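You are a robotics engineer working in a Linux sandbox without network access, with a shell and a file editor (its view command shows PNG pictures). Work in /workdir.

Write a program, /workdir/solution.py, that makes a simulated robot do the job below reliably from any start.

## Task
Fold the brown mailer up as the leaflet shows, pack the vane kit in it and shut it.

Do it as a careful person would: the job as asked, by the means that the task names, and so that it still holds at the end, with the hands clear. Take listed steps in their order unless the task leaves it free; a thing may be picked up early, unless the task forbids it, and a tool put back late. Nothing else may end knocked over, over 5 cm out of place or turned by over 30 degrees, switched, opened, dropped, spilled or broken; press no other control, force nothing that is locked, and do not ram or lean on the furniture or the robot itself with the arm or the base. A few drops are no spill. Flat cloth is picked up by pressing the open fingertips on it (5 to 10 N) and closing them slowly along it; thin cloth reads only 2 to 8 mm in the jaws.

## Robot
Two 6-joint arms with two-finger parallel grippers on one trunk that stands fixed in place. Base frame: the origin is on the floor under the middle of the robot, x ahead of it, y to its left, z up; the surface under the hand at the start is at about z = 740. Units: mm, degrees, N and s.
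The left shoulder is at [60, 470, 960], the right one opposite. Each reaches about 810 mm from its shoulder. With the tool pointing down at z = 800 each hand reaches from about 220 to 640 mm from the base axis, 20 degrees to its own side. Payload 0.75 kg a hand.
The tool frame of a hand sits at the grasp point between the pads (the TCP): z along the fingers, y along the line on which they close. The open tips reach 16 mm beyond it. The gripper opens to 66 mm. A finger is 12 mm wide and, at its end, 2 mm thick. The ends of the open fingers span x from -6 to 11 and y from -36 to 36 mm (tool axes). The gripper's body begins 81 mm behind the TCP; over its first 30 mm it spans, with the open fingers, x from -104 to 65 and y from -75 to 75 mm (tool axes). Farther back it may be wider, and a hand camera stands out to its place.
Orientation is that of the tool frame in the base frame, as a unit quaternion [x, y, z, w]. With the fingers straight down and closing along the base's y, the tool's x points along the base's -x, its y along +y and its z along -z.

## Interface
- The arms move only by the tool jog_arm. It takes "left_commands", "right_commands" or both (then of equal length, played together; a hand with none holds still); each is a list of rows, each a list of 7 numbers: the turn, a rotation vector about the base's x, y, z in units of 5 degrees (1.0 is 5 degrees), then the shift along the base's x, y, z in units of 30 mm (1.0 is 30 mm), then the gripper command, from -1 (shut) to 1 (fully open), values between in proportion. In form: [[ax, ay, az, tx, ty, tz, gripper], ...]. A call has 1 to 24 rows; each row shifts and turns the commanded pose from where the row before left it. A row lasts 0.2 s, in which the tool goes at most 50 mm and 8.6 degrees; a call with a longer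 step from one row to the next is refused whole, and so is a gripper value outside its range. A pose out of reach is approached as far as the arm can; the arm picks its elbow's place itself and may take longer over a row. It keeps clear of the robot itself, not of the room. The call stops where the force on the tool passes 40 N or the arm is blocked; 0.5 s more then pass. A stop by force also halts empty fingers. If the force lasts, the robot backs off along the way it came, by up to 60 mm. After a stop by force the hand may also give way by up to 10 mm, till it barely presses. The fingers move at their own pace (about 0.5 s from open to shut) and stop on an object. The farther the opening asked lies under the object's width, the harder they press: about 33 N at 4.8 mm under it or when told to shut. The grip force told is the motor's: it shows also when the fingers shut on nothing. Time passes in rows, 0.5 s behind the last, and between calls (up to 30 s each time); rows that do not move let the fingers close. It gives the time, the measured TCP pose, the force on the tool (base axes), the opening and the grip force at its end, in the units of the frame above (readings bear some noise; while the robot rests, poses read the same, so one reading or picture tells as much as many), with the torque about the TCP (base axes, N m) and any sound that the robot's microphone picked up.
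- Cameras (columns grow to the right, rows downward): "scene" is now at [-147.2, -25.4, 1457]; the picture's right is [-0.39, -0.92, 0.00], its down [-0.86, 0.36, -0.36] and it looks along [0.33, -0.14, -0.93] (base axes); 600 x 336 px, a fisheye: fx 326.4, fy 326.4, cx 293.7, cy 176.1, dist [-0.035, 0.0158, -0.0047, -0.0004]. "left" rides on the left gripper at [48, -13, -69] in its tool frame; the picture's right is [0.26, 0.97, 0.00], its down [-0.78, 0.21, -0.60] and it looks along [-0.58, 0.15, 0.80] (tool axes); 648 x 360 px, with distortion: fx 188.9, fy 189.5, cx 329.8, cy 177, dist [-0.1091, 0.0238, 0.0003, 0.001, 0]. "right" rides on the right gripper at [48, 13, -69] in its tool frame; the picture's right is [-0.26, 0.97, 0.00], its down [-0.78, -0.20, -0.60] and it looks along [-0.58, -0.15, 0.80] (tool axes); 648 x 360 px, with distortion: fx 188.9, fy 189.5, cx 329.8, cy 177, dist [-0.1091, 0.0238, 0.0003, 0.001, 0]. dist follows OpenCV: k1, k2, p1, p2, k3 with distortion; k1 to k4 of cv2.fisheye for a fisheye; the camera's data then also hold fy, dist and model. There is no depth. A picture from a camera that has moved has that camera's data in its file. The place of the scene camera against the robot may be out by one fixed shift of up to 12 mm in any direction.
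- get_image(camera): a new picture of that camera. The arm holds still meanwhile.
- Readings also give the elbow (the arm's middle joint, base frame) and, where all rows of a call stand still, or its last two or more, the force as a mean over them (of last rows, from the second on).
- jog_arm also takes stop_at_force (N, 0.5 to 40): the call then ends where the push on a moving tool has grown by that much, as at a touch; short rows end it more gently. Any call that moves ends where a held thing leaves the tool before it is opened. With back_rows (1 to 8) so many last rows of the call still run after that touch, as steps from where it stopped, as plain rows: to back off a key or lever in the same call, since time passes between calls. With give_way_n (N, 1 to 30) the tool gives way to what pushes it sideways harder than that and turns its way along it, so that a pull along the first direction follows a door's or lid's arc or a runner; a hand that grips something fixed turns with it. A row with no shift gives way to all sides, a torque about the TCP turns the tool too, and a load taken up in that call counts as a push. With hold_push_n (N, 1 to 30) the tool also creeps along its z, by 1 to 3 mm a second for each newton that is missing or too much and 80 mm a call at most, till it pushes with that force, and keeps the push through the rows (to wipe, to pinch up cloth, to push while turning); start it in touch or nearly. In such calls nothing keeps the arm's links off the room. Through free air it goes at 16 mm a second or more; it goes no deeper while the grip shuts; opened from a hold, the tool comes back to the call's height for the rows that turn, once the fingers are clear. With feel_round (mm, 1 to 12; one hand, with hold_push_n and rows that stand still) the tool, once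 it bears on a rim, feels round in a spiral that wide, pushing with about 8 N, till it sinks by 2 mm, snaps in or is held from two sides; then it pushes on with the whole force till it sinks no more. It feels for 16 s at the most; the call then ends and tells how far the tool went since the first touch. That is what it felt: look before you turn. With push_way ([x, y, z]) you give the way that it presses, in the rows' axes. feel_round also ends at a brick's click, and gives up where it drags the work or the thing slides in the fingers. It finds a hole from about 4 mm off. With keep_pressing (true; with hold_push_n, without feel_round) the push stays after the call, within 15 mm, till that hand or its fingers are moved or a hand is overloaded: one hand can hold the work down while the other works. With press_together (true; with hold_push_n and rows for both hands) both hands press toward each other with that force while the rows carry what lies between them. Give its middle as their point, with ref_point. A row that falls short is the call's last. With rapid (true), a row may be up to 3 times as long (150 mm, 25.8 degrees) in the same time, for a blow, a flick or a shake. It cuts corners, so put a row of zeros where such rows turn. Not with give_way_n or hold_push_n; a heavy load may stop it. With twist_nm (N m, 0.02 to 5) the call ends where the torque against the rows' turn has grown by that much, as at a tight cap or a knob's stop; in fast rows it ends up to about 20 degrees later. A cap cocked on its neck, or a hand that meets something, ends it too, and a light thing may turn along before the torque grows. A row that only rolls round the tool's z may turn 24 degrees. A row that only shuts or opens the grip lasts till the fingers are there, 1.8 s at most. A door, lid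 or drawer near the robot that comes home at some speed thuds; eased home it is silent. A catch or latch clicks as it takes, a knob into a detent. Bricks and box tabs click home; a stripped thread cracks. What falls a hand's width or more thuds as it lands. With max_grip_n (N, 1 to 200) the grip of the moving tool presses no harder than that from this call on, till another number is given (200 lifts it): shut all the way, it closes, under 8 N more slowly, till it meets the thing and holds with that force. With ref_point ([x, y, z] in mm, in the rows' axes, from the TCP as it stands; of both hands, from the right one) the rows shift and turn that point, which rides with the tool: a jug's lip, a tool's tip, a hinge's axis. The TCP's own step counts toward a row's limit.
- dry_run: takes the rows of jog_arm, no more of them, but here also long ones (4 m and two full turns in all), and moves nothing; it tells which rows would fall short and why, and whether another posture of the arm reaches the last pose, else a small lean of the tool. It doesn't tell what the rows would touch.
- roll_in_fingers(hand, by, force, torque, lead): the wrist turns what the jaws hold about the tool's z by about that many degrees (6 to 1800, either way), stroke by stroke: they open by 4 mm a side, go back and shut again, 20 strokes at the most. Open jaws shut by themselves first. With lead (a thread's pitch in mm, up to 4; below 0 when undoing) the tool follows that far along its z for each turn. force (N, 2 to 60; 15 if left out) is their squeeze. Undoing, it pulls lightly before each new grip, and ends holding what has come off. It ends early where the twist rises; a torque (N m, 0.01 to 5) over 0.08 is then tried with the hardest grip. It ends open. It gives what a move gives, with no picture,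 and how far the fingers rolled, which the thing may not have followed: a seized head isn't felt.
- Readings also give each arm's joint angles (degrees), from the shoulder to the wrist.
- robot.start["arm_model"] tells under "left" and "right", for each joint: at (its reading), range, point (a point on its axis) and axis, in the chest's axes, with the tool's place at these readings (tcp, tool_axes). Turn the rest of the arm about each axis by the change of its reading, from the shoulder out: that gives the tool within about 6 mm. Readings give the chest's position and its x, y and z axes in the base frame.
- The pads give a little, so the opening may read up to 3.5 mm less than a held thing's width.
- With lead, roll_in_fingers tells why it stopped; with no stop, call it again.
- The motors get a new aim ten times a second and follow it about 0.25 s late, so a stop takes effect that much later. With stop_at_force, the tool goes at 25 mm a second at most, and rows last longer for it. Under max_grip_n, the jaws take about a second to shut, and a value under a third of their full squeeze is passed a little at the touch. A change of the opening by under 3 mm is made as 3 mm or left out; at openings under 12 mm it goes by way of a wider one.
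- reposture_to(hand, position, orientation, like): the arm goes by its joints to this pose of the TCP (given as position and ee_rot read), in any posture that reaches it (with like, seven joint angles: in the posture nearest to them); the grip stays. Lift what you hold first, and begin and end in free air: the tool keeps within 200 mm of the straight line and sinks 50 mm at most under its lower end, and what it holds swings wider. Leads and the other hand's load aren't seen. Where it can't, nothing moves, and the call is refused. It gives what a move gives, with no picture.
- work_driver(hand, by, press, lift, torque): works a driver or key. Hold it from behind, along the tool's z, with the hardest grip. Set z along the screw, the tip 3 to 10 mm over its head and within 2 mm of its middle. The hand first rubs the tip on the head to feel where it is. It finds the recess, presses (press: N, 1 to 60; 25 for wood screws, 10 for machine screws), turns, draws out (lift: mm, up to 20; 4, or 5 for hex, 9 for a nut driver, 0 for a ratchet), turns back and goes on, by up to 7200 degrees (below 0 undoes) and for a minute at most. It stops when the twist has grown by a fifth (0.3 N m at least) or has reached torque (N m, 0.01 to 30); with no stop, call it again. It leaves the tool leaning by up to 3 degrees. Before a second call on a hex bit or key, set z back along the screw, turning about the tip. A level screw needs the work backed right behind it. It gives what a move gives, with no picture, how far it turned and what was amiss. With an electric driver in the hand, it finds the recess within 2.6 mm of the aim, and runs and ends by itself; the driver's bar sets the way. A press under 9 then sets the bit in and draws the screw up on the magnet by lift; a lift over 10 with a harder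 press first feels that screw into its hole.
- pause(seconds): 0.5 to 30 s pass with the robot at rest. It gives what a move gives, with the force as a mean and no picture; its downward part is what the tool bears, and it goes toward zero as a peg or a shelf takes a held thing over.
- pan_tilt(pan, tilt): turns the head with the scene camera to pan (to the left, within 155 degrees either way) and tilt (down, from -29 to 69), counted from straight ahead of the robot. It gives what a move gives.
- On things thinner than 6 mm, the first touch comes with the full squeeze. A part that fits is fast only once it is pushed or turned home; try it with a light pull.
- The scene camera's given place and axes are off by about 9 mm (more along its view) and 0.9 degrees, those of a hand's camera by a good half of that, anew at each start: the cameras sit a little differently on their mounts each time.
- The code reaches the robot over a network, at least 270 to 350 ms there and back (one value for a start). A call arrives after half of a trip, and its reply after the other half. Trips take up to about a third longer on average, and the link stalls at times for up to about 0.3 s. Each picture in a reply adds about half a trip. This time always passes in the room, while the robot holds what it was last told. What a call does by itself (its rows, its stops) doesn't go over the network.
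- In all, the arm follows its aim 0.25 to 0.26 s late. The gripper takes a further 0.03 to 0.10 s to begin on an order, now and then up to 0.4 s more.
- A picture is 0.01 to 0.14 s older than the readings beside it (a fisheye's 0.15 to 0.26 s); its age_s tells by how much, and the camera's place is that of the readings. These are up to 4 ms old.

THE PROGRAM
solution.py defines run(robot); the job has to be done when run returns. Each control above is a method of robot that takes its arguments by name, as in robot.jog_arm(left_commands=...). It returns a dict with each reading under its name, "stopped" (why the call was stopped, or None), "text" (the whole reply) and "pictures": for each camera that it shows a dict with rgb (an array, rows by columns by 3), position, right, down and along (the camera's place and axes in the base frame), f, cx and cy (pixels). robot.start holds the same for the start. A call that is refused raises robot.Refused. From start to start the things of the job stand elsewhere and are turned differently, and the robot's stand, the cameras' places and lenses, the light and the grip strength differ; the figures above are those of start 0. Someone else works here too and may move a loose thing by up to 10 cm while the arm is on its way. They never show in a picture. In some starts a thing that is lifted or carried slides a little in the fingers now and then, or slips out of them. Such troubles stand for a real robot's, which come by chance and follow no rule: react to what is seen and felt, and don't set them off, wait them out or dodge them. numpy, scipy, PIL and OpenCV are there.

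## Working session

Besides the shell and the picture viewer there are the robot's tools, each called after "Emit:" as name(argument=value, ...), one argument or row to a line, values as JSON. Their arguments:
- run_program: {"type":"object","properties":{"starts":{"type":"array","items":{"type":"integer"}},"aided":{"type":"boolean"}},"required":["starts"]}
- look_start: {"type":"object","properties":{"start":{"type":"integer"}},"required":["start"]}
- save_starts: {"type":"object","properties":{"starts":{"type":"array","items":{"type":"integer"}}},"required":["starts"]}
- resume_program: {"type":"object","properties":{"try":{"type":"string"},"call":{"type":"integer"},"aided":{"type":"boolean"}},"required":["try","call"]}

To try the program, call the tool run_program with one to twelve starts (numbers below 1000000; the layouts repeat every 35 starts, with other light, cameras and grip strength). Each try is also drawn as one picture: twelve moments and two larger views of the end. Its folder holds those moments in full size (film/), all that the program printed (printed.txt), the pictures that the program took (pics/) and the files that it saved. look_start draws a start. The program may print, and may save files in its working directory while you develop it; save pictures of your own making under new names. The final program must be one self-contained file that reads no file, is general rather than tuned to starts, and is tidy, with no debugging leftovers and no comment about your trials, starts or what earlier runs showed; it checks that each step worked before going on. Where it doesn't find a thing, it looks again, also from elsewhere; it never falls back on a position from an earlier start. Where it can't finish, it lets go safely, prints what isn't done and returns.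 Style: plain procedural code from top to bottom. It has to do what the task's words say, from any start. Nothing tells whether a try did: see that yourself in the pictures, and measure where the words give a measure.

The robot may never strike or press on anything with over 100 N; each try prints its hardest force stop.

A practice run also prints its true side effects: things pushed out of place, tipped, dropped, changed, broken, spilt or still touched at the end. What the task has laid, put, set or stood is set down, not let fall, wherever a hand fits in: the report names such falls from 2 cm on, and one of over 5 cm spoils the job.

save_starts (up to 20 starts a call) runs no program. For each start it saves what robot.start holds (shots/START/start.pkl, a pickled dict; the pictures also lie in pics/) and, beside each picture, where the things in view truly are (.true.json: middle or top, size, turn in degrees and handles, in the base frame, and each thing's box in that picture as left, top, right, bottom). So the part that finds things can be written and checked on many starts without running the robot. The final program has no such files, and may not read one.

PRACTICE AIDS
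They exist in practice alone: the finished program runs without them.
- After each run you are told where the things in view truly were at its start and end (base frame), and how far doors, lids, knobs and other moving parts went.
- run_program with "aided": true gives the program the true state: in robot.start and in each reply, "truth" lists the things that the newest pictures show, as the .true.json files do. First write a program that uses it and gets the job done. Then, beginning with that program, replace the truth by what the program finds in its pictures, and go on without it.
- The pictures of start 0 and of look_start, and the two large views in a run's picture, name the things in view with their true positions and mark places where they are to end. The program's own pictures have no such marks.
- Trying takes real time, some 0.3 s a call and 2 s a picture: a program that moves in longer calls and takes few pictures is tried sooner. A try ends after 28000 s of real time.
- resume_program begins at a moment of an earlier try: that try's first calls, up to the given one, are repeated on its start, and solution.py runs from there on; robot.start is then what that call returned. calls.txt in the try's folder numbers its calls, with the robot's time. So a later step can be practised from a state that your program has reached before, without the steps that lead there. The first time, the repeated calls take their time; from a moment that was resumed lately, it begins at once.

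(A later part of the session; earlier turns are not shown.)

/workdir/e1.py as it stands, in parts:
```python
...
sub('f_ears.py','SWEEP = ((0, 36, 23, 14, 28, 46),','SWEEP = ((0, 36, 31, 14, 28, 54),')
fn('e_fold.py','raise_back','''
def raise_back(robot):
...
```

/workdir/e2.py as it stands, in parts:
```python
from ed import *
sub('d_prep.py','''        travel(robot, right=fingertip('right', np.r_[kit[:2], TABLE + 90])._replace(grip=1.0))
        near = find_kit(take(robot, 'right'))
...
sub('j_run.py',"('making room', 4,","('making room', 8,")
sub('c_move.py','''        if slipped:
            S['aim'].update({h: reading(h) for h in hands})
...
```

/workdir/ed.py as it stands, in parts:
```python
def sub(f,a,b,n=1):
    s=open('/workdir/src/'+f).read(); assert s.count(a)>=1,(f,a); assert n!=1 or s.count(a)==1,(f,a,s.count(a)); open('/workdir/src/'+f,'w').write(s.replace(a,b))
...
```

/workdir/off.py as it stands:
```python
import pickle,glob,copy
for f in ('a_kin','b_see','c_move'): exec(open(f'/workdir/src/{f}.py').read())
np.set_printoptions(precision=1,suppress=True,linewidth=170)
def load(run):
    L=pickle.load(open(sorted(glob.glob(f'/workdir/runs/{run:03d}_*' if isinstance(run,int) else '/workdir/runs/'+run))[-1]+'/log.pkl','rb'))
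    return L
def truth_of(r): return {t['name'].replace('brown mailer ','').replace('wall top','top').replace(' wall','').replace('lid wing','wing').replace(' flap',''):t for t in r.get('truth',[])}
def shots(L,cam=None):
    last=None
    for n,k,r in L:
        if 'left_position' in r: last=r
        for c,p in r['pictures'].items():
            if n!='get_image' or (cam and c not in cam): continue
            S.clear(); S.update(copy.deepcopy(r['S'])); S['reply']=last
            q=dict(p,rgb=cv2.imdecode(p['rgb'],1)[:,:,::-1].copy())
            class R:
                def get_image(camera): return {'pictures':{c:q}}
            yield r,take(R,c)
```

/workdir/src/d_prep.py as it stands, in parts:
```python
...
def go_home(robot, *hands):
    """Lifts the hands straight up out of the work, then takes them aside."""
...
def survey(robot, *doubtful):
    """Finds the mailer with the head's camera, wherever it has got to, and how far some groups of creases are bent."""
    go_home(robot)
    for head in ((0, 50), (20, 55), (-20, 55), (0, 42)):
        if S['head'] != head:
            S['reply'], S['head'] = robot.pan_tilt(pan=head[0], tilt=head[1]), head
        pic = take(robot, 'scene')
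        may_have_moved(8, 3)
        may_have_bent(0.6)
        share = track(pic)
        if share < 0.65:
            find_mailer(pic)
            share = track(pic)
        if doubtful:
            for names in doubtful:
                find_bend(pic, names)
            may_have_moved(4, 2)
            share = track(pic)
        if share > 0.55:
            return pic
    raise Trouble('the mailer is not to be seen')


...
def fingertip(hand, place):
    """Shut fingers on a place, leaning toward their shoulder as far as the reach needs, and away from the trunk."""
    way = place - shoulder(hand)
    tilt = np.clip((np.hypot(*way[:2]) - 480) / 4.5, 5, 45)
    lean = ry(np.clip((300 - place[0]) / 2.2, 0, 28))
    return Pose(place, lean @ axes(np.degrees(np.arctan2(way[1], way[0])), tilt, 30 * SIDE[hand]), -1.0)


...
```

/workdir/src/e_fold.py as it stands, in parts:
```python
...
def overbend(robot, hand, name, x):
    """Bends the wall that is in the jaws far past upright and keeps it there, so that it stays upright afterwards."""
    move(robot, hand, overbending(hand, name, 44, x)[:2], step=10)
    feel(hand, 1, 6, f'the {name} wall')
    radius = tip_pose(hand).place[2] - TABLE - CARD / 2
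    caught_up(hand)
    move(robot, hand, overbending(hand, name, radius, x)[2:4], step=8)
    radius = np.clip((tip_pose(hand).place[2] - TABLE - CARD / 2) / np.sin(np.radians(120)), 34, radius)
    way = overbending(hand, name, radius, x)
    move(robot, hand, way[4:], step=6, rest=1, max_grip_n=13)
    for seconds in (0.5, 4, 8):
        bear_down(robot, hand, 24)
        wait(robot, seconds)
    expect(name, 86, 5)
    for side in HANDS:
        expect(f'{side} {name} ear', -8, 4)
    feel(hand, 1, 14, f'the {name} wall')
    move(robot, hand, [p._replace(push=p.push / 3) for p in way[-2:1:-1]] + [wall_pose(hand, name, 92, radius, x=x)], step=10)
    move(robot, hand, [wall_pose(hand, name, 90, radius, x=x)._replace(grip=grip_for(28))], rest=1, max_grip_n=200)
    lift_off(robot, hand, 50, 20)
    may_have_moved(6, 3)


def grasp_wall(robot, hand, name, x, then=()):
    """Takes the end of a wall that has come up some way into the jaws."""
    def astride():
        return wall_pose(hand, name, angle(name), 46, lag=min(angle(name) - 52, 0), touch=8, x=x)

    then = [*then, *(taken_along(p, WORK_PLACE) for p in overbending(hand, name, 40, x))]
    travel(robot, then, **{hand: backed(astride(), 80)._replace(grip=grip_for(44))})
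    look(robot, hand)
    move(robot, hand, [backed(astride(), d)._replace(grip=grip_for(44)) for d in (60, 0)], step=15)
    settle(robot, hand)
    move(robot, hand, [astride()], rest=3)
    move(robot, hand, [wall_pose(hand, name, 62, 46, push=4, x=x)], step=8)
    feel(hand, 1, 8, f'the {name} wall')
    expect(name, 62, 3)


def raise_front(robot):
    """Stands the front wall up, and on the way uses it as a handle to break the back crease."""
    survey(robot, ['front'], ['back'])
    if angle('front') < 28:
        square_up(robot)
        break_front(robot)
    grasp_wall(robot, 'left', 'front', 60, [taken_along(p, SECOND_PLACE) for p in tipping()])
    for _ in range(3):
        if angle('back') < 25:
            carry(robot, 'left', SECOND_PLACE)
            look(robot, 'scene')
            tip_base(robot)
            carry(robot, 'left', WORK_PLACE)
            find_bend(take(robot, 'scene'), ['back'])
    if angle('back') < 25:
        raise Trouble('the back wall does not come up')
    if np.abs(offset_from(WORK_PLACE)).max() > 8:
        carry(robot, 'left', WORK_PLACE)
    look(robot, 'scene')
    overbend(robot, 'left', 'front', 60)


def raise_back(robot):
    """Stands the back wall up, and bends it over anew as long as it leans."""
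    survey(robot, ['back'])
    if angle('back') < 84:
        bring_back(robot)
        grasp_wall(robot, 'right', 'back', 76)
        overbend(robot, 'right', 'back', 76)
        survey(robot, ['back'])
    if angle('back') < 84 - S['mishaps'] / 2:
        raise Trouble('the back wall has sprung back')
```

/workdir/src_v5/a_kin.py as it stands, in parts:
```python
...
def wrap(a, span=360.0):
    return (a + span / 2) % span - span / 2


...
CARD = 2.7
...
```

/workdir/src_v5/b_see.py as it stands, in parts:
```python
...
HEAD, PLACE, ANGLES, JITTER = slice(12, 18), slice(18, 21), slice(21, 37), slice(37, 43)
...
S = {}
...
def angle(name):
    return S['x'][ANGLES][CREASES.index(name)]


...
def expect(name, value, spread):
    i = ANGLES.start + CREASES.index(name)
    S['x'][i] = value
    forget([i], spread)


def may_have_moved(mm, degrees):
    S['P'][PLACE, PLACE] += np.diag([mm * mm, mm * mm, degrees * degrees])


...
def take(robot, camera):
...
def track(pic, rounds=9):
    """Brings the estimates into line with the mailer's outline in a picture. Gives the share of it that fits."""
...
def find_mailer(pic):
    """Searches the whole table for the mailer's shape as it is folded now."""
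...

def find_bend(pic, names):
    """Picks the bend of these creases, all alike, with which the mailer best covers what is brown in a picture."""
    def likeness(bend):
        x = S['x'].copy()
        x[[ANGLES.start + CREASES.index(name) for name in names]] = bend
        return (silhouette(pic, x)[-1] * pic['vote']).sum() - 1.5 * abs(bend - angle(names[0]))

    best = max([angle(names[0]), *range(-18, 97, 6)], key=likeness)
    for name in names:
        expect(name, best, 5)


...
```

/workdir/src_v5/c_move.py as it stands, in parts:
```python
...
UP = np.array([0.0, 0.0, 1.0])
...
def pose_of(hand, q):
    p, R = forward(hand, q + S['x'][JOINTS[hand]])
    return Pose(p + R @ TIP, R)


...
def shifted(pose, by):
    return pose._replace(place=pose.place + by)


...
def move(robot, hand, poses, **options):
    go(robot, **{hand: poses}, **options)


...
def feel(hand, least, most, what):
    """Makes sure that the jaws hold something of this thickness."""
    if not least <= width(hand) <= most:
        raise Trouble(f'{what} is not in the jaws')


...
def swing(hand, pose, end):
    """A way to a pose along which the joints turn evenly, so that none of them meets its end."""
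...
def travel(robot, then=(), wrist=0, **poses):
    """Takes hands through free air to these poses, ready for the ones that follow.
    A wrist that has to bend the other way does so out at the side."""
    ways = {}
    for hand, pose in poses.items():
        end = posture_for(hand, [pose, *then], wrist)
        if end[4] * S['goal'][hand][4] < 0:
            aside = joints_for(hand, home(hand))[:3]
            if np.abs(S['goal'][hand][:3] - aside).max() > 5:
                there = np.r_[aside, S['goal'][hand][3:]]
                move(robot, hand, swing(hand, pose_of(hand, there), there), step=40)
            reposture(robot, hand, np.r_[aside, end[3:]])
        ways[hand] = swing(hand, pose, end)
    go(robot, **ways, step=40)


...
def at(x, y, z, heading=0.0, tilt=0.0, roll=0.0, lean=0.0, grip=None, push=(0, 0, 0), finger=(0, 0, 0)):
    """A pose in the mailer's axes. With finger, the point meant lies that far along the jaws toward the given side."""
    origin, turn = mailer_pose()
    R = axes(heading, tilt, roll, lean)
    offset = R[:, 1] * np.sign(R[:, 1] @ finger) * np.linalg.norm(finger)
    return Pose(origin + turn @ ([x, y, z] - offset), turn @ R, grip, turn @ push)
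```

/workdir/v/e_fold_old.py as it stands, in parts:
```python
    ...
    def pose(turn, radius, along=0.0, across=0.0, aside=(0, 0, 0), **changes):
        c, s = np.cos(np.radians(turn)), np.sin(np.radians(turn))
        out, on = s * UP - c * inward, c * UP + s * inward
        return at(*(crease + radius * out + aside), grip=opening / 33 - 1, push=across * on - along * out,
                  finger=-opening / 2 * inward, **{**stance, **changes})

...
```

Emit:
run_program(
  starts=[73,38,58,59,62],
  aided=true,
)

```text
start 73: the program ran to its end; ended at 498 s after 240 calls; force stops 0; side effects: none; picture: runs/083_start73/film.png
truly, at the start (base frame, mm): brown mailer middle [278.0, -43.0, 741.0], turned 29.0 degrees; vane kit middle [269.0, -213.0, 753.0], turned -155.0 degrees; brown mailer inside top [276.0, -40.0, 743.0], turned 29.0 degrees; brown mailer back wall middle [240.0, 26.0, 741.0], turned to -0.0 degrees (shut 90.0, open 0.0); brown mailer right back ear middle [334.0, 77.0, 741.0], turned to 0.0 degrees (shut 90.0, open 0.0); brown mailer right outer wall middle [379.0, 13.0, 741.0], turned to -0.0 degrees (shut 90.0, open 0.0); brown mailer right wall top middle [405.0, 27.0, 741.0], turned to 0.0 degrees (shut 90.0, open 0.0); brown mailer left front ear middle [222.0, -164.0, 741.0], turned to -0.0 degrees (shut 90.0, open 0.0); brown mailer lid middle [202.0, 93.0, 741.0], turned to -0.0 degrees (shut 90.0, open 0.0); brown mailer front wall middle [317.0, -112.0, 741.0], turned to 0.0 degrees (shut 90.0, open 0.0); brown mailer right lid wing middle [285.0, 141.0, 741.0], turned to 0.0 degrees (shut 90.0, open 0.0); brown mailer right front ear middle [410.0, -59.0, 741.0], turned to -0.0 degrees (shut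 90.0, open 0.0); brown mailer right inner wall middle [430.0, 42.0, 741.0], turned to 0.0 degrees (shut 90.0, open 0.0); brown mailer left outer wall middle [178.0, -100.0, 741.0], turned to -0.0 degrees (shut 90.0, open 0.0); brown mailer tuck flap middle [166.0, 157.0, 741.0], turned to -0.0 degrees (shut 90.0, open 0.0)
truly, at the end (base frame, mm): brown mailer middle [346.0, -21.0, 774.0], turned -112.0 degrees; vane kit middle [472.0, -330.0, 753.0], turned -178.0 degrees; brown mailer right inner wall middle [280.0, -182.0, 774.0], turned to 0.2 degrees (shut 90.0, open 0.0); brown mailer right front ear middle [276.0, -108.0, 829.0], turned to -11.8 degrees (shut 90.0, open 0.0); brown mailer right wall top middle [291.0, -155.0, 774.0], turned to 0.2 degrees (shut 90.0, open 0.0); brown mailer left front ear middle [357.0, 91.0, 829.0], turned to -11.8 degrees (shut 90.0, open 0.0); brown mailer right outer wall middle [303.0, -127.0, 774.0], turned to -0.0 degrees (shut 90.0, open 0.0); brown mailer left inner wall middle [412.0, 141.0, 774.0], turned to 0.0 degrees (shut 90.0, open 0.0); brown mailer right back ear middle [368.0, -146.0, 742.0], turned to 0.4 degrees (shut 90.0, open 0.0); brown mailer left wall top middle [401.0, 113.0, 774.0], turned to -0.1 degrees (shut 90.0, open 0.0); brown mailer right lid wing middle [446.0, -165.0, 742.0], turned to 1.2 degrees (shut 90.0, open 0.0); brown mailer left outer wall middle [390.0, 86.0, 774.0], turned to 0.0 degrees (shut 90.0, open 0.0); brown mailer front wall middle [321.0, -10.0, 827.0], turned to 85.9 degrees (shut 90.0, open 0.0); brown mailer back wall middle [410.0, -47.0, 742.0], turned to 36.9 degrees (shut 90.0, open 0.0); brown mailer lid middle [481.0, -76.0, 742.0], turned to -0.0 degrees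 (shut 90.0, open 0.0); brown mailer left back ear middle [449.0, 54.0, 742.0], turned to 0.5 degrees (shut 90.0, open 0.0)
truly, parts that move: brown mailer back wall turns from 90 (shut) to 0 (open) degrees: -0 at the start, -0.1 to 76.3 on the way, 36.9 at the end; brown mailer right back ear turns from 90 (shut) to 0 (open) degrees: 0 at the start, 0 to 0.6 on the way, 0.4 at the end; brown mailer right outer wall turns from 90 (shut) to 0 (open) degrees: -0 at the start, -0.1 to 2.6 on the way, -0 at the end; brown mailer right wall top turns from 90 (shut) to 0 (open) degrees: 0 at the start, -0.3 to 0.4 on the way, 0.2 at the end; brown mailer left front ear turns from 90 (shut) to 0 (open) degrees: -0 at the start, -28.3 to 0.7 on the way, -11.8 at the end; brown mailer lid turns from 90 (shut) to 0 (open) degrees: -0 at the start, -0 to 6.9 on the way, -0 at the end; brown mailer front wall turns from 90 (shut) to 0 (open) degrees: 0 at the start, 0 to 148.6 on the way, 85.9 at the end; brown mailer right lid wing turns from 90 (shut) to 0 (open) degrees: 0 at the start, 0 to 4.7 on the way, 1.2 at the end
[200] raise_back: the back wall is not in the jaws
[210] mode 2 est 109.4 back=38 M347,-21,-113,38
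[213] fold_ears: the mailer is not where it was
[223] fold_ears: the mailer is not where it was
[233] fold_ears: the mailer is not where it was
TROUBLE the mailer is not where it was

start 38: the program ran to its end; ended at 825 s after 385 calls; force stops 0; side effects: none; picture: runs/083_start38/film.png
truly, at the start (base frame, mm): brown mailer middle [278.0, -43.0, 741.0], turned 29.0 degrees; vane kit middle [269.0, -212.0, 753.0], turned -155.0 degrees; brown mailer inside top [276.0, -40.0, 743.0], turned 29.0 degrees; brown mailer right outer wall middle [379.0, 13.0, 741.0], turned to -0.0 degrees (shut 90.0, open 0.0); brown mailer right wall top middle [405.0, 27.0, 741.0], turned to 0.0 degrees (shut 90.0, open 0.0); brown mailer right back ear middle [334.0, 77.0, 741.0], turned to 0.0 degrees (shut 90.0, open 0.0); brown mailer right inner wall middle [430.0, 42.0, 741.0], turned to 0.0 degrees (shut 90.0, open 0.0); brown mailer right front ear middle [410.0, -58.0, 741.0], turned to -0.0 degrees (shut 90.0, open 0.0); brown mailer back wall middle [240.0, 26.0, 741.0], turned to -0.0 degrees (shut 90.0, open 0.0); brown mailer right lid wing middle [285.0, 141.0, 741.0], turned to 0.0 degrees (shut 90.0, open 0.0); brown mailer front wall middle [317.0, -112.0, 741.0], turned to 0.0 degrees (shut 90.0, open 0.0); brown mailer lid middle [202.0, 93.0, 741.0], turned to -0.0 degrees (shut 90.0, open 0.0); brown mailer tuck flap middle [166.0, 157.0, 741.0], turned to -0.0 degrees (shut 90.0, open 0.0); brown mailer left front ear middle [222.0, -164.0, 741.0], turned to -0.0 degrees (shut 90.0, open 0.0); parts bin middle [780.0, -460.0, 802.0], turned -88.0 degrees; leaflet middle [734.0, -7.0, 873.0], turned -98.0 degrees
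truly, at the end (base frame, mm): brown mailer middle [502.0, 299.0, 742.0], turned -49.0 degrees; vane kit middle [472.0, -332.0, 753.0], turned 176.0 degrees; brown mailer inside top [505.0, 302.0, 743.0], turned -49.0 degrees; brown mailer tuck flap middle [535.0, 327.0, 910.0], turned to 19.5 degrees (shut 90.0, open 0.0); brown mailer left inner wall middle [432.0, 381.0, 790.0], turned to 66.1 degrees (shut 90.0, open 0.0); brown mailer left front ear middle [419.0, 340.0, 772.0], turned to 89.2 degrees (shut 90.0, open 0.0); brown mailer left lid wing middle [488.0, 413.0, 841.0], turned to 0.8 degrees (shut 90.0, open 0.0); brown mailer left wall top middle [416.0, 399.0, 775.0], turned to 54.1 degrees (shut 90.0, open 0.0); brown mailer front wall middle [458.0, 261.0, 767.0], turned to 75.3 degrees (shut 90.0, open 0.0); brown mailer left outer wall middle [431.0, 383.0, 757.0], turned to 35.0 degrees (shut 90.0, open 0.0); brown mailer lid middle [551.0, 341.0, 841.0], turned to 32.9 degrees (shut 90.0, open 0.0); brown mailer left back ear middle [475.0, 395.0, 773.0], turned to 76.6 degrees (shut 90.0, open 0.0); brown mailer back wall middle [550.0, 340.0, 766.0], turned to 67.5 degrees (shut 90.0, open 0.0); brown mailer right lid wing middle [613.0, 268.0, 842.0], turned to -1.1 degrees (shut 90.0, open 0.0); brown mailer right front ear middle [530.0, 181.0, 766.0], turned to 5.6 degrees (shut 90.0, open 0.0); brown mailer right back ear middle [589.0, 262.0, 773.0], turned to 90.2 degrees (shut 90.0, open 0.0)
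truly, parts that move: brown mailer right outer wall turns from 90 (shut) to 0 (open) degrees: -0 at the start, -0.1 to 12.5 on the way, 0.1 at the end; brown mailer right wall top turns from 90 (shut) to 0 (open) degrees: 0 at the start, -0.3 to 1.6 on the way, 0.5 at the end; brown mailer right back ear turns from 90 (shut) to 0 (open) degrees: 0 at the start, -28.6 to 172 on the way, 90.2 at the end; brown mailer right inner wall turns from 90 (shut) to 0 (open) degrees: 0 at the start, 0 to 0.7 on the way, 0.7 at the end; brown mailer right front ear turns from 90 (shut) to 0 (open) degrees: -0 at the start, -32.4 to 172 on the way, 5.6 at the end; brown mailer back wall turns from 90 (shut) to 0 (open) degrees: -0 at the start, -0.1 to 146.8 on the way, 67.5 at the end; brown mailer right lid wing turns from 90 (shut) to 0 (open) degrees: 0 at the start, -11.7 to 3.1 on the way, -1.1 at the end; brown mailer front wall turns from 90 (shut) to 0 (open) degrees: 0 at the start, 0 to 149.6 on the way, 75.3 at the end
[204] mode 2 est 86.4 back=86 M377,-8,-90,0
[277] roll_side: the left arm finds no way to its next posture
[333] roll_side: the side wall is not in the jaws
[359] seat_tabs: there is nothing under the fingers
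[370] seat_tabs: there is nothing under the fingers
TROUBLE there is nothing under the fingers

start 58: the program ran to its end; ended at 802 s after 367 calls; force stops 0; side effects: none; picture: runs/083_start58/film.png
truly, at the start (base frame, mm): brown mailer middle [338.0, 181.0, 741.0], turned -100.0 degrees; vane kit middle [308.0, -68.0, 753.0], turned 72.0 degrees; brown mailer inside top [342.0, 181.0, 743.0], turned -100.0 degrees; brown mailer left back ear middle [433.0, 273.0, 741.0], turned to 0.0 degrees (shut 90.0, open 0.0); brown mailer left inner wall middle [369.0, 353.0, 741.0], turned to 0.0 degrees (shut 90.0, open 0.0); brown mailer left wall top middle [363.0, 324.0, 741.0], turned to 0.0 degrees (shut 90.0, open 0.0); brown mailer left outer wall middle [358.0, 294.0, 741.0], turned to -0.0 degrees (shut 90.0, open 0.0); brown mailer left lid wing middle [509.0, 248.0, 741.0], turned to 0.0 degrees (shut 90.0, open 0.0); brown mailer left front ear middle [280.0, 301.0, 741.0], turned to -0.0 degrees (shut 90.0, open 0.0); brown mailer right inner wall middle [307.0, 10.0, 741.0], turned to 0.0 degrees (shut 90.0, open 0.0); brown mailer back wall middle [416.0, 167.0, 741.0], turned to -0.0 degrees (shut 90.0, open 0.0); brown mailer right wall top middle [312.0, 39.0, 741.0], turned to 0.0 degrees (shut 90.0, open 0.0); brown mailer right outer wall middle [317.0, 68.0, 741.0], turned to -0.0 degrees (shut 90.0, open 0.0); brown mailer lid middle [492.0, 153.0, 741.0], turned to -0.0 degrees (shut 90.0, open 0.0); brown mailer right front ear middle [242.0, 89.0, 741.0], turned to -0.0 degrees (shut 90.0, open 0.0); brown mailer right back ear middle [395.0, 61.0, 741.0], turned to 0.0 degrees (shut 90.0, open 0.0)
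truly, at the end (base frame, mm): brown mailer middle [383.0, -8.0, 741.0], turned -90.0 degrees; vane kit middle [477.0, -334.0, 753.0], turned 33.0 degrees; brown mailer inside top [387.0, -8.0, 743.0], turned -90.0 degrees; brown mailer right wall top middle [383.0, -94.0, 795.0], turned to 87.8 degrees (shut 90.0, open 0.0); brown mailer right lid wing middle [437.0, -105.0, 846.0], turned to -0.9 degrees (shut 90.0, open 0.0); brown mailer right inner wall middle [383.0, -90.0, 769.0], turned to 92.7 degrees (shut 90.0, open 0.0); brown mailer right outer wall middle [383.0, -97.0, 768.0], turned to 89.5 degrees (shut 90.0, open 0.0); brown mailer right front ear middle [353.0, -94.0, 767.0], turned to 89.5 degrees (shut 90.0, open 0.0); brown mailer right back ear middle [413.0, -94.0, 767.0], turned to 89.4 degrees (shut 90.0, open 0.0); brown mailer lid middle [437.0, -9.0, 845.0], turned to -0.3 degrees (shut 90.0, open 0.0); brown mailer front wall middle [330.0, -8.0, 768.0], turned to 90.1 degrees (shut 90.0, open 0.0); brown mailer tuck flap middle [438.0, -9.0, 919.0], turned to 0.3 degrees (shut 90.0, open 0.0); brown mailer back wall middle [436.0, -9.0, 768.0], turned to 89.4 degrees (shut 90.0, open 0.0); brown mailer left wall top middle [383.0, 77.0, 795.0], turned to 86.7 degrees (shut 90.0, open 0.0); brown mailer left inner wall middle [383.0, 73.0, 769.0], turned to 92.5 degrees (shut 90.0, open 0.0); brown mailer left outer wall middle [383.0, 80.0, 768.0], turned to 89.5 degrees (shut 90.0, open 0.0)
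truly, parts that move: brown mailer left back ear turns from 90 (shut) to 0 (open) degrees: 0 at the start, -22.4 to 172 on the way, 89.4 at the end; brown mailer left inner wall turns from 90 (shut) to 0 (open) degrees: 0 at the start, 0 to 110.3 on the way, 92.5 at the end; brown mailer left wall top turns from 90 (shut) to 0 (open) degrees: 0 at the start, -0.2 to 93 on the way, 86.7 at the end; brown mailer left outer wall turns from 90 (shut) to 0 (open) degrees: -0 at the start, -0.1 to 90.5 on the way, 89.5 at the end; brown mailer left lid wing turns from 90 (shut) to 0 (open) degrees: 0 at the start, 0 to 0.6 on the way, 0.4 at the end; brown mailer left front ear turns from 90 (shut) to 0 (open) degrees: -0 at the start, -33.4 to 172 on the way, 89.4 at the end; brown mailer right inner wall turns from 90 (shut) to 0 (open) degrees: 0 at the start, 0 to 110.2 on the way, 92.7 at the end; brown mailer back wall turns from 90 (shut) to 0 (open) degrees: -0 at the start, -0.1 to 144.4 on the way, 89.4 at the end
[192] mode 2 est 85.0 back=85 M385,-7,-92,0
[268] roll_side: the left side wall has sprung open
[330] roll_side: the right side wall has sprung open
sides ok

start 59: the program ran to its end; ended at 865 s after 393 calls; force stops 0; side effects: none; picture: runs/083_start59/film.png
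truly, at the start (base frame, mm): brown mailer middle [365.0, 245.0, 741.0], turned -30.0 degrees; vane kit middle [270.0, 43.0, 753.0], turned -26.0 degrees; brown mailer inside top [367.0, 248.0, 743.0], turned -30.0 degrees; brown mailer front wall middle [326.0, 177.0, 741.0], turned to 0.0 degrees (shut 90.0, open 0.0); brown mailer right front ear middle [421.0, 124.0, 741.0], turned to -0.0 degrees (shut 90.0, open 0.0); brown mailer left back ear middle [310.0, 366.0, 741.0], turned to 0.0 degrees (shut 90.0, open 0.0); brown mailer left outer wall middle [265.0, 302.0, 741.0], turned to -0.0 degrees (shut 90.0, open 0.0); brown mailer left wall top middle [240.0, 317.0, 741.0], turned to 0.0 degrees (shut 90.0, open 0.0); brown mailer left inner wall middle [214.0, 331.0, 741.0], turned to 0.0 degrees (shut 90.0, open 0.0); brown mailer left lid wing middle [360.0, 429.0, 741.0], turned to 0.0 degrees (shut 90.0, open 0.0); brown mailer back wall middle [405.0, 314.0, 741.0], turned to -0.0 degrees (shut 90.0, open 0.0); brown mailer left front ear middle [233.0, 231.0, 741.0], turned to -0.0 degrees (shut 90.0, open 0.0); brown mailer lid middle [443.0, 381.0, 741.0], turned to -0.0 degrees (shut 90.0, open 0.0); brown mailer right outer wall middle [465.0, 188.0, 741.0], turned to -0.0 degrees (shut 90.0, open 0.0); brown mailer right inner wall middle [517.0, 159.0, 741.0], turned to 0.0 degrees (shut 90.0, open 0.0); brown mailer tuck flap middle [479.0, 445.0, 741.0], turned to -0.0 degrees (shut 90.0, open 0.0)
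truly, at the end (base frame, mm): brown mailer middle [381.0, 6.0, 741.0], turned -89.0 degrees; vane kit middle [473.0, -329.0, 753.0], turned -62.0 degrees; brown mailer inside top [385.0, 6.0, 743.0], turned -89.0 degrees; brown mailer right wall top middle [383.0, -79.0, 795.0], turned to 87.3 degrees (shut 90.0, open 0.0); brown mailer right lid wing middle [437.0, -89.0, 846.0], turned to -0.6 degrees (shut 90.0, open 0.0); brown mailer right inner wall middle [383.0, -75.0, 769.0], turned to 92.2 degrees (shut 90.0, open 0.0); brown mailer right front ear middle [354.0, -79.0, 766.0], turned to 89.5 degrees (shut 90.0, open 0.0); brown mailer right outer wall middle [383.0, -82.0, 768.0], turned to 89.5 degrees (shut 90.0, open 0.0); brown mailer right back ear middle [413.0, -78.0, 767.0], turned to 89.4 degrees (shut 90.0, open 0.0); brown mailer lid middle [435.0, 7.0, 845.0], turned to -0.4 degrees (shut 90.0, open 0.0); brown mailer front wall middle [329.0, 5.0, 768.0], turned to 90.6 degrees (shut 90.0, open 0.0); brown mailer tuck flap middle [436.0, 8.0, 919.0], turned to 0.3 degrees (shut 90.0, open 0.0); brown mailer back wall middle [434.0, 7.0, 768.0], turned to 89.4 degrees (shut 90.0, open 0.0); brown mailer left wall top middle [379.0, 92.0, 795.0], turned to 86.3 degrees (shut 90.0, open 0.0); brown mailer left inner wall middle [380.0, 88.0, 769.0], turned to 92.9 degrees (shut 90.0, open 0.0); brown mailer left outer wall middle [379.0, 95.0, 768.0], turned to 89.5 degrees (shut 90.0, open 0.0)
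truly, parts that move: brown mailer front wall turns from 90 (shut) to 0 (open) degrees: 0 at the start, 0 to 150.1 on the way, 90.6 at the end; brown mailer right front ear turns from 90 (shut) to 0 (open) degrees: -0 at the start, -34.6 to 172 on the way, 89.5 at the end; brown mailer left back ear turns from 90 (shut) to 0 (open) degrees: 0 at the start, -23.2 to 172 on the way, 89.4 at the end; brown mailer left outer wall turns from 90 (shut) to 0 (open) degrees: -0 at the start, -0.1 to 90.5 on the way, 89.5 at the end; brown mailer left wall top turns from 90 (shut) to 0 (open) degrees: 0 at the start, -0.3 to 95 on the way, 86.3 at the end; brown mailer left inner wall turns from 90 (shut) to 0 (open) degrees: 0 at the start, 0 to 109.4 on the way, 92.9 at the end; brown mailer left lid wing turns from 90 (shut) to 0 (open) degrees: 0 at the start, 0 to 0.8 on the way, 0.6 at the end; brown mailer back wall turns from 90 (shut) to 0 (open) degrees: -0 at the start, -0.1 to 144.7 on the way, 89.4 at the end
[199] mode 2 est 84.9 back=85 M378,-5,-92,0
[273] roll_side: the left side wall has sprung open
[347] roll_side: the right side wall has sprung open
sides ok

start 62: the program ran to its end; ended at 656 s after 303 calls; force stops 0; side effects: none; picture: runs/083_start62/film.png
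truly, at the start (base frame, mm): brown mailer middle [343.0, 104.0, 741.0], turned -82.0 degrees; vane kit middle [409.0, -174.0, 753.0], turned -66.0 degrees; brown mailer inside top [347.0, 105.0, 743.0], turned -82.0 degrees; brown mailer right inner wall middle [367.0, -69.0, 741.0], turned to 0.0 degrees (shut 90.0, open 0.0); brown mailer right wall top middle [363.0, -40.0, 741.0], turned to 0.0 degrees (shut 90.0, open 0.0); brown mailer right outer wall middle [359.0, -10.0, 741.0], turned to -0.0 degrees (shut 90.0, open 0.0); brown mailer right front ear middle [281.0, -13.0, 741.0], turned to -0.0 degrees (shut 90.0, open 0.0); brown mailer left outer wall middle [327.0, 218.0, 741.0], turned to -0.0 degrees (shut 90.0, open 0.0); brown mailer front wall middle [265.0, 93.0, 741.0], turned to 0.0 degrees (shut 90.0, open 0.0); brown mailer back wall middle [421.0, 115.0, 741.0], turned to -0.0 degrees (shut 90.0, open 0.0); brown mailer left front ear middle [251.0, 200.0, 741.0], turned to -0.0 degrees (shut 90.0, open 0.0); brown mailer right back ear middle [435.0, 8.0, 741.0], turned to 0.0 degrees (shut 90.0, open 0.0); brown mailer left wall top middle [323.0, 247.0, 741.0], turned to 0.0 degrees (shut 90.0, open 0.0); brown mailer left back ear middle [405.0, 221.0, 741.0], turned to 0.0 degrees (shut 90.0, open 0.0); brown mailer left inner wall middle [319.0, 276.0, 741.0], turned to 0.0 degrees (shut 90.0, open 0.0); brown mailer lid middle [498.0, 126.0, 741.0], turned to -0.0 degrees (shut 90.0, open 0.0)
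truly, at the end (base frame, mm): brown mailer middle [381.0, -5.0, 741.0], turned -91.0 degrees; vane kit middle [467.0, -336.0, 753.0], turned -80.0 degrees; brown mailer inside top [385.0, -5.0, 743.0], turned -91.0 degrees; brown mailer left wall top middle [382.0, 116.0, 787.0], turned to 38.2 degrees (shut 90.0, open 0.0); brown mailer right lid wing middle [450.0, -102.0, 845.0], turned to 0.7 degrees (shut 90.0, open 0.0); brown mailer right inner wall middle [379.0, -179.0, 743.0], turned to 0.1 degrees (shut 90.0, open 0.0); brown mailer left lid wing middle [452.0, 90.0, 845.0], turned to 0.2 degrees (shut 90.0, open 0.0); brown mailer left inner wall middle [382.0, 91.0, 799.0], turned to 70.8 degrees (shut 90.0, open 0.0); brown mailer right wall top middle [380.0, -150.0, 742.0], turned to 0.9 degrees (shut 90.0, open 0.0); brown mailer left outer wall middle [382.0, 100.0, 763.0], turned to 52.0 degrees (shut 90.0, open 0.0); brown mailer right front ear middle [349.0, -90.0, 767.0], turned to 89.3 degrees (shut 90.0, open 0.0); brown mailer right outer wall middle [380.0, -120.0, 742.0], turned to 0.5 degrees (shut 90.0, open 0.0); brown mailer tuck flap middle [463.0, -6.0, 917.0], turned to 0.2 degrees (shut 90.0, open 0.0); brown mailer lid middle [451.0, -6.0, 844.0], turned to -0.0 degrees (shut 90.0, open 0.0); brown mailer front wall middle [327.0, -5.0, 768.0], turned to 87.8 degrees (shut 90.0, open 0.0); brown mailer back wall middle [438.0, -6.0, 768.0], turned to 80.4 degrees (shut 90.0, open 0.0)
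truly, parts that move: brown mailer right inner wall turns from 90 (shut) to 0 (open) degrees: 0 at the start, 0 to 0.1 on the way, 0.1 at the end; brown mailer right wall top turns from 90 (shut) to 0 (open) degrees: 0 at the start, 0 to 1 on the way, 0.9 at the end; brown mailer right outer wall turns from 90 (shut) to 0 (open) degrees: -0 at the start, -0 to 8.7 on the way, 0.5 at the end; brown mailer right front ear turns from 90 (shut) to 0 (open) degrees: -0 at the start, -23.5 to 172 on the way, 89.3 at the end; brown mailer left outer wall turns from 90 (shut) to 0 (open) degrees: -0 at the start, -0.1 to 90.5 on the way, 52 at the end; brown mailer front wall turns from 90 (shut) to 0 (open) degrees: 0 at the start, 0 to 146.5 on the way, 87.8 at the end; brown mailer back wall turns from 90 (shut) to 0 (open) degrees: -0 at the start, -0.1 to 138.8 on the way, 80.4 at the end; brown mailer left front ear turns from 90 (shut) to 0 (open) degrees: -0 at the start, -23.5 to 172 on the way, 89.5 at the end
[182] mode 1 est 80.8 back=80 M371,-10,-93,0
[262] roll_side: the left side wall has sprung open
[301] roll_side: the left side wall has sprung open
TROUBLE the left side wall has sprung open
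```

```bash
cd /workdir && python3 sm.py 83_73 | head -3; python3 sm.py 83_73 168 213 F,B | cut -c1-175
```

```text
== 083_start73
0 get_ready ->  M345,-3,-143 s0.08
117 raise_front -> F89 B36 lfe-13 rfe-13 M380,-5,-90 
== 083_start73
168 tip_base:8 lift_off:3 F56 B38 M343,-17,-113/38 r[66 77 13] lag[3 1 -2] F[-3 2 -4] w0.0 
169 tip_base:8 lift_off:4 F56 B38 M343,-17,-113/38 r[74 83 55] lag[2 1 -1] F[-3 1 -4] w0.0 
170 tip_base:9 go_home:5 F55 B38 M343,-17,-113/38 r[72 85 132] lag[0 3 2] F[1 -1 -3] w0.0 
171 go_home:6 travel:13 F55 B38 M343,-17,-113/39 r[275 119 233] lag[0 -2 3] F[-4 3 0] w65.5 
172 raise_front:11 tip_base:10 F60 B37 M332,-14,-113 l[-59 -69 40] lag[1 2 4] F[0 -1 10] w2.5 
173 raise_front:12 carry:4 F60 B37 M383,-3,-90 l[-55 -44 40] lag[1 2 4] F[-2 -4 7] w2.5 
174 raise_front:13 F60 B37 M383,-3,-90 scene est[378. 0. -90.] F63 B42 
175 raise_front:18 look:4 F60 B37 M383,-4,-90 scene est[381.4 -2.7 -90.4] F61 B38 0.85
176 raise_front:19 overbend:2 F88 B37 M383,-3,-89 l[-60 -52 46] lag[0 0 1] F[-4 -4 14] w2.5 
177 raise_front:19 overbend:6 F122 B37 M384,-4,-89 l[-61 -28 38] lag[-1 3 -2] F[-3 -1 18] w2.5 
178 raise_front:19 overbend:9 F142 B37 M384,-4,-90 l[-61 -18 24] lag[-1 -4 0] F[-8 -11 28] w7.0 
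179 overbend:12 wait:1 F144 B37 M384,-4,-90 
180 overbend:12 wait:1 F147 B37 M384,-4,-90 
181 overbend:11 bear_down:6 F147 B37 M384,-4,-90 l[-61 -16 21] lag[-1 -1 -3] F[-3 -6 22] w8.8 
182 overbend:12 wait:1 F149 B37 M384,-4,-90 
183 raise_front:19 overbend:17 F92 B36 M380,-5,-91/1 l[-60 -53 41] lag[0 -2 -3] F[3 3 -4] w2.8 
184 raise_front:19 overbend:18 F89 B36 M380,-5,-90 l[-61 -54 41] lag[-1 -1 -3] F[2 3 -4] w27.5 
185 overbend:19 lift_off:3 F89 B36 M380,-5,-90 l[-71 -54 54] lag[0 -1 -1] F[2 3 -4] w27.5 
186 overbend:19 lift_off:4 F89 B36 M380,-5,-90 l[-97 -52 98] lag[-1 0 -1] F[2 4 -2] w27.5 >raise_back ()
187 survey:2 go_home:5 F89 B36 M380,-5,-90 l[-97 -50 132] lag[-1 2 2] F[0 0 -4] w27.5 
188 go_home:6 travel:10 M380,-5,-90 l[-123 22 367] lag[2 -3 1] F[0 0 -2] w27.5 
189 travel:11 reposture:6 F89 M380,-5,-90 
190 go_home:6 travel:13 F89 M380,-5,-90 l[-312 -54 227] lag[1 0 -3] F[3 3 1] w66.0 
191 raise_back:2 survey:6 F89 M380,-5,-90 scene est[381.2 -5.3 -90.6] F85 B37 0.89 0.89
192 travel:11 reposture:6 F89 M380,-5,-90 
193 grasp_wall:6 travel:13 F89 B36 M380,-5,-90 r[136 123 65] lag[-1 1 -3] F[2 -7 2] w43.5 
194 grasp_wall:7 look:4 F89 B36 M380,-5,-90 right est[383.8 -4.6 -90. ] F87 B37 0.95
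195 raise_back:5 grasp_wall:8 F89 B36 M380,-5,-90 r[78 87 23] lag[2 -3 -4] F[2 -5 1] w43.5 
196 grasp_wall:9 settle:11 F89 B36 M380,-5,-90 r[76 89 24] lag[0 -1 -4] F[1 -2 -1] w43.5 
197 grasp_wall:9 settle:11 F89 B36 M380,-5,-90 r[76 90 26] lag[0 0 -2] F[0 -3 -1] w43.5 
198 raise_back:5 grasp_wall:10 F88 B39 M386,-3,-91 r[74 91 31] lag[-2 1 3] F[-1 -1 0] w5.5 
199 raise_back:5 grasp_wall:11 F88 B46 M374,-6,-93 r[79 73 35] lag[3 -1 -7] F[-3 7 2] w5.8 
200 raise_back:6 overbend:2 F88 B72 M374,-6,-93 r[79 55 46] lag[3 2 1] F[-1 7 7] w6.2 TROUBLE the back wall is not in the jaws
201 draw_back:11 F88 B58 M363,1,-96/4 r[77 51 44] lag[1 -2 -2] F[-2 3 -2] w26.0 
202 draw_back:13 lift_off:3 F88 B54 M366,-7,-98/7 r[88 52 50] lag[0 -1 -5] F[-3 4 -3] w26.0 
203 draw_back:13 lift_off:4 F88 B45 M367,-24,-103/17 r[114 52 88] lag[0 0 -4] F[-2 3 -2] w26.0 
204 draw_back:15 go_home:5 F88 B45 M353,-19,-109/14 r[114 54 129] lag[0 1 -1] F[0 0 -3] w25.8 
205 go_home:6 travel:10 F88 B38 M347,-21,-113/38 r[115 -23 350] lag[0 -4 3] F[-1 1 -3] w25.8 
206 travel:11 reposture:6 F88 B38 M347,-21,-113/38 
207 go_home:6 travel:13 F88 B38 M347,-21,-113/38 r[306 -55 229] lag[1 -1 -1] F[0 -2 -2] w65.8 
208 draw_back:17 reposture:6 F88 B38 M347,-21,-113/38 
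209 draw_back:17 reposture:6 F88 B38 M347,-21,-113/38 >raise_back ()
210 raise_back:2 survey:6 F88 B38 M347,-21,-113/38 scene est[392.8 -40.5 67.4] F87 B109 0.43 0.53 0.55 >fold_ears ('right',)
211 fold_ears:1 survey:6 F88 B38 M347,-21,-113/38 scene est[385.1 -60.5 67.7] F87 B109 0.55 0.56
212 hold:4 travel:13 F87 B37 M346,-20,-112/36 l[63 87 85] lag[-3 -1 7] F[1 0 2] w40.0 
213 hold:5 look:4 F87 B37 M346,-20,-112/36 left est[385.1 -60.5 67.7] F87 B109 0.03 0.03 TROUBLE the mailer is not where it was
```

```bash
cd /workdir && python3 sm.py 83_38 268 279 lo,lt,li | sed 's/ F\[[^]]*\]//' | cut -c1-170; grep -n "lying" src/*.py
```

```text
== 083_start38
268 roll_side:10 raise_side:12 lo90 lt90 li11 M379,-3,-90 l[-72 13 43] lag[4 0 17] w48.6 
269 roll_side:10 raise_side:12 lo90 lt94 li46 M379,-4,-90 l[-75 15 30] lag[1 2 4] w33.1 
270 roll_side:15 fake:2 lo90 lt97 li59 M380,-3,-90 l[-78 14 22] lag[0 1 2] w25.9 STOP stopped in row 2 (left hand): the held thing left 
271 roll_side:15 fake:2 lo90 lt97 li59 M380,-3,-90 l[-78 14 22] lag[0 1 2] w25.9 
272 roll_side:15 fake:3 lo87 lt90 li47 M379,-3,-90 l[-73 13 23] lag[2 0 3] w50.0 
273 roll_side:15 fake:4 lo78 lt68 li51 M379,8,-88/14 l[-75 7 79] lag[0 -6 -13] w52.2 
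274 roll_side:16 let_go:1 lo78 lt64 li57 M383,6,-88/13 r[35 -50 36] lag[-1 3 7] w26.3 
275 roll_side:16 let_go:2 lo78 lt64 li57 M384,6,-88/13 r[67 -49 85] lag[-3 3 12] w26.3 
276 survey:2 go_home:5 lo78 lt64 li57 M386,8,-87/13 l[-76 13 129] lag[-1 0 -1] w51.5 r[66 -48 140] lag[-4 5 10] F[0 -1 -3] w26.3 
277 go_home:6 travel:10 lo78 lt64 li57 M522,289,-54/15 l[-357 103 304] lag[-1 -1 6] w51.5 TROUBLE the left arm finds no way to its next posture
278 draw_back:11 lo42 lt45 li24 M540,363,-67 l[-357 104 306] lag[0 0 8] w65.9 
279 draw_back:11 lo42 lt45 li24 M540,363,-67 r[66 -47 145] lag[-4 6 15] w46.8 
src/a_kin.py:133:def panel_frames(angles, lying='base'):
src/a_kin.py:134:    """name -> (R, t) that take a point of the flat blank to its folded place, with one panel lying where it was."""
src/a_kin.py:142:    level, place = frames[lying]
src/b_see.py:14:    S.update(x=np.zeros(43), P=np.diag(spread**2), lying='base', reply=robot.start, head=None, white={}, mount={}, aim={},
src/b_see.py:171:    frames = panel_frames(x[ANGLES], S['lying']).values()
```

```bash
cd /workdir && python3 - <<'E'
from ed import *
sub('e_fold.py','''    feel(hand, 1, 6, f'the {name} wall')''','''    feel(hand, 1, 10, f'the {name} wall')''')
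sub('e_fold.py','''    feel(hand, 1, 8, f'the {name} wall')''','''    feel(hand, 1, 10, f'the {name} wall')''')
sub('c_move.py','''swing(hand, pose_of(hand, there), there)''','''swing(hand, pose_of(hand, there)._replace(grip=pose.grip), there)''')
sub('d_prep.py','''            return pic
''','''            return
''')
sub('b_see.py','''def find_bend(pic, names):''','''def has_fallen(pic):
    """Whether the mailer lies on its back wall and lid, with its base in the air."""
    x, P, fits = S['x'], S['P'], []
    for S['lying'], bend in (('base', 0), ('base', 36), ('base', 60), ('base', 85), ('back', 36), ('back', 60)):
        S.update(x=x.copy(), P=P.copy())
        expect('back', bend, 8)
        find_mailer(pic)
        fits.append((track(pic), S['lying'], S['x'], S['P']))
    _, lying, S['x'], S['P'] = max(fits, key=lambda fit: fit[0])
    S['lying'] = 'base'
    return lying == 'back' and angle('back') > 15


def find_bend(pic, names):''')
sub('e_fold.py','''def raise_front(robot):
    """Stands the front wall up, and on the way uses it as a handle to break the back crease."""
''','''def lay_base_down(robot):
    """With its back wall half up, the mailer can rock over onto its lid. A fingertip on its raised side tips it back."""
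    go_home(robot)
    pic = take(robot, 'scene')
    may_have_moved(8, 3)
    if track(pic) < 0.75 and has_fallen(pic):
        arc = [fingertip('left', at(-165, 52.5 - 75 * np.cos(a), CARD + 3 + 75 * np.sin(a)).place)
               for a in np.radians(np.linspace(angle('back') + 15, 0, 6))]
        travel(robot, then=arc, left=shifted(arc[0], 80 * UP))
        move(robot, 'left', arc + [shifted(arc[-1], 30 * UP)], step=8)
        may_have_moved(10, 5)


def raise_front(robot):
    """Stands the front wall up, and on the way uses it as a handle to break the back crease."""
    lay_base_down(robot)
''')
sub('e_fold.py','''as long as it leans."""
''','''as long as it leans."""
    lay_base_down(robot)
''')
E
grep -n "= survey\|(survey" src/*.py; cat off.py; cat > t_fall.py <<'E'
import sys,time
from off import *
from multiprocessing import Pool
class R:
    def __init__(s,p): s.p=p
    def get_image(s,camera):
        p=dict(s.p[camera]); p['rgb']=cv2.imdecode(p['rgb'],1)[:,:,::-1]; return {'pictures':{camera:p}}
def one(d):
    L=pickle.load(open(d+'/log.pkl','rb')); out=[]; T={}
    for n,k,r in L:
        T|=truth_of(r); w=r.get('where',[])
        if n=='get_image' and k['camera']=='scene' and len(w)>1 and w[-1].startswith('survey') and w[-2].startswith(('raise_back','raise_front')):
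            S.clear(); S.update(r['S']); S['reply']=r
            pic=take(R(r['pictures']),'scene'); may_have_moved(8,3); s=track(pic)
            t=time.process_time(); f=has_fallen(pic); t=time.process_time()-t
            m=T['brown mailer']; e=np.r_[S['x'][PLACE][:2]-m['centre'][:2],wrap(S['x'][PLACE][2]-m['yaw'])]
            out.append(f"{s:.2f} {'FALLEN' if f else ''} B{angle('back'):.0f}/{T['back']['now']:.0f} e{np.round(e).astype(int)}")
    return d[-10:]+' '+' | '.join(out)+f' {t:.0f}s'
with Pool(8) as p:
    for l in p.map(one,sorted(glob.glob('/workdir/runs/083_*')+glob.glob('/workdir/runs/077_*'))): print(l)
E
OMP_NUM_THREADS=1 OPENBLAS_NUM_THREADS=1 python3 t_fall.py
```

```text
import pickle,glob,copy
for f in ('a_kin','b_see','c_move'): exec(open(f'/workdir/src/{f}.py').read())
np.set_printoptions(precision=1,suppress=True,linewidth=170)
def load(run):
    L=pickle.load(open(sorted(glob.glob(f'/workdir/runs/{run:03d}_*' if isinstance(run,int) else '/workdir/runs/'+run))[-1]+'/log.pkl','rb'))
    return L
def truth_of(r): return {t['name'].replace('brown mailer ','').replace('wall top','top').replace(' wall','').replace('lid wing','wing').replace(' flap',''):t for t in r.get('truth',[])}
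def shots(L,cam=None):
    last=None
    for n,k,r in L:
        if 'left_position' in r: last=r
        for c,p in r['pictures'].items():
            if n!='get_image' or (cam and c not in cam): continue
            S.clear(); S.update(copy.deepcopy(r['S'])); S['reply']=last
            q=dict(p,rgb=cv2.imdecode(p['rgb'],1)[:,:,::-1].copy())
            class R:
                def get_image(camera): return {'pictures':{c:q}}
            yield r,take(R,c)
77_start58 0.96  B1/-0 e[-5  5  0] | 0.88  B35/34 e[-3  3  0] | 0.89  B60/84 e[ -3   3 180] 2s
77_start59 0.96  B-0/-0 e[ 0 -2  0] | 0.96  B1/-0 e[-2 -1  0] | 0.92  B36/35 e[ 1 -2  0] | 0.93  B85/85 e[ 0 -2  0] 2s
77_start60 0.96  B1/-0 e[0 5 0] | 0.92  B37/37 e[ 2  5 -1] | 0.92  B86/86 e[2 5 0] 2s
77_start61 0.96  B0/-0 e[ 8 -1  0] | 0.97  B36/38 e[ 7 -2  1] | 0.97  B86/86 e[ 9 -1  0] 2s
77_start62 0.96  B0/-0 e[2 3 0] | 0.89  B40/36 e[4 4 0] | 0.93  B86/85 e[2 4 0] 2s
77_start63 0.96  B0/-0 e[ 4 -2  1] | 0.89  B34/35 e[ 3 -1  0] | 0.87  B59/84 e[   5   -2 -180] 2s
77_start64 0.96  B0/-0 e[4 3 0] | 0.89  B33/35 e[3 4 0] | 0.97  B85/84 e[4 3 0] 2s
77_start65 0.96  B2/-0 e[-2  3  0] | 0.92  B33/35 e[-2  3  0] | 0.92  B86/86 e[-2  3  0] 2s
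77_start66 0.96  B1/-0 e[3 1 0] | 0.97  B38/36 e[5 2 1] | 0.97  B86/86 e[5 2 1] 2s
77_start67 0.96  B0/-0 e[ 1 -1  0] | 0.90  B32/33 e[ 0 -1  0] | 0.97  B86/85 e[2 0 0] 2s
77_start68 0.96  B0/0 e[1 0 1] | 0.90  B36/38 e[0 0 1] | 0.97  B88/88 e[1 0 1] 2s
77_start69 0.96  B2/-0 e[4 3 0] | 0.91  B37/36 e[5 1 1] | 0.97  B86/85 e[6 1 0] 2s
83_start38 0.96  B1/-0 e[0 3 0] | 0.88  B35/34 e[0 1 0] | 0.95  B86/86 e[0 2 0] 2s
83_start58 0.96  B0/0 e[-4  4  0] | 0.89  B39/34 e[-2  3  0] | 0.90  B85/85 e[-4  4 -1] 2s
83_start59 0.96  B2/-0 e[-2 -1  0] | 0.93  B34/36 e[-1 -1  0] | 0.93  B85/85 e[ 0 -2  0] 2s
83_start62 0.96  B1/-0 e[1 4 0] 2s
83_start73 0.96  B-0/0 e[1 0 0] | 0.89  B39/36 e[ 2  0 -1] | 0.40 FALLEN B38/38 e[-11   4   0] 2s
```

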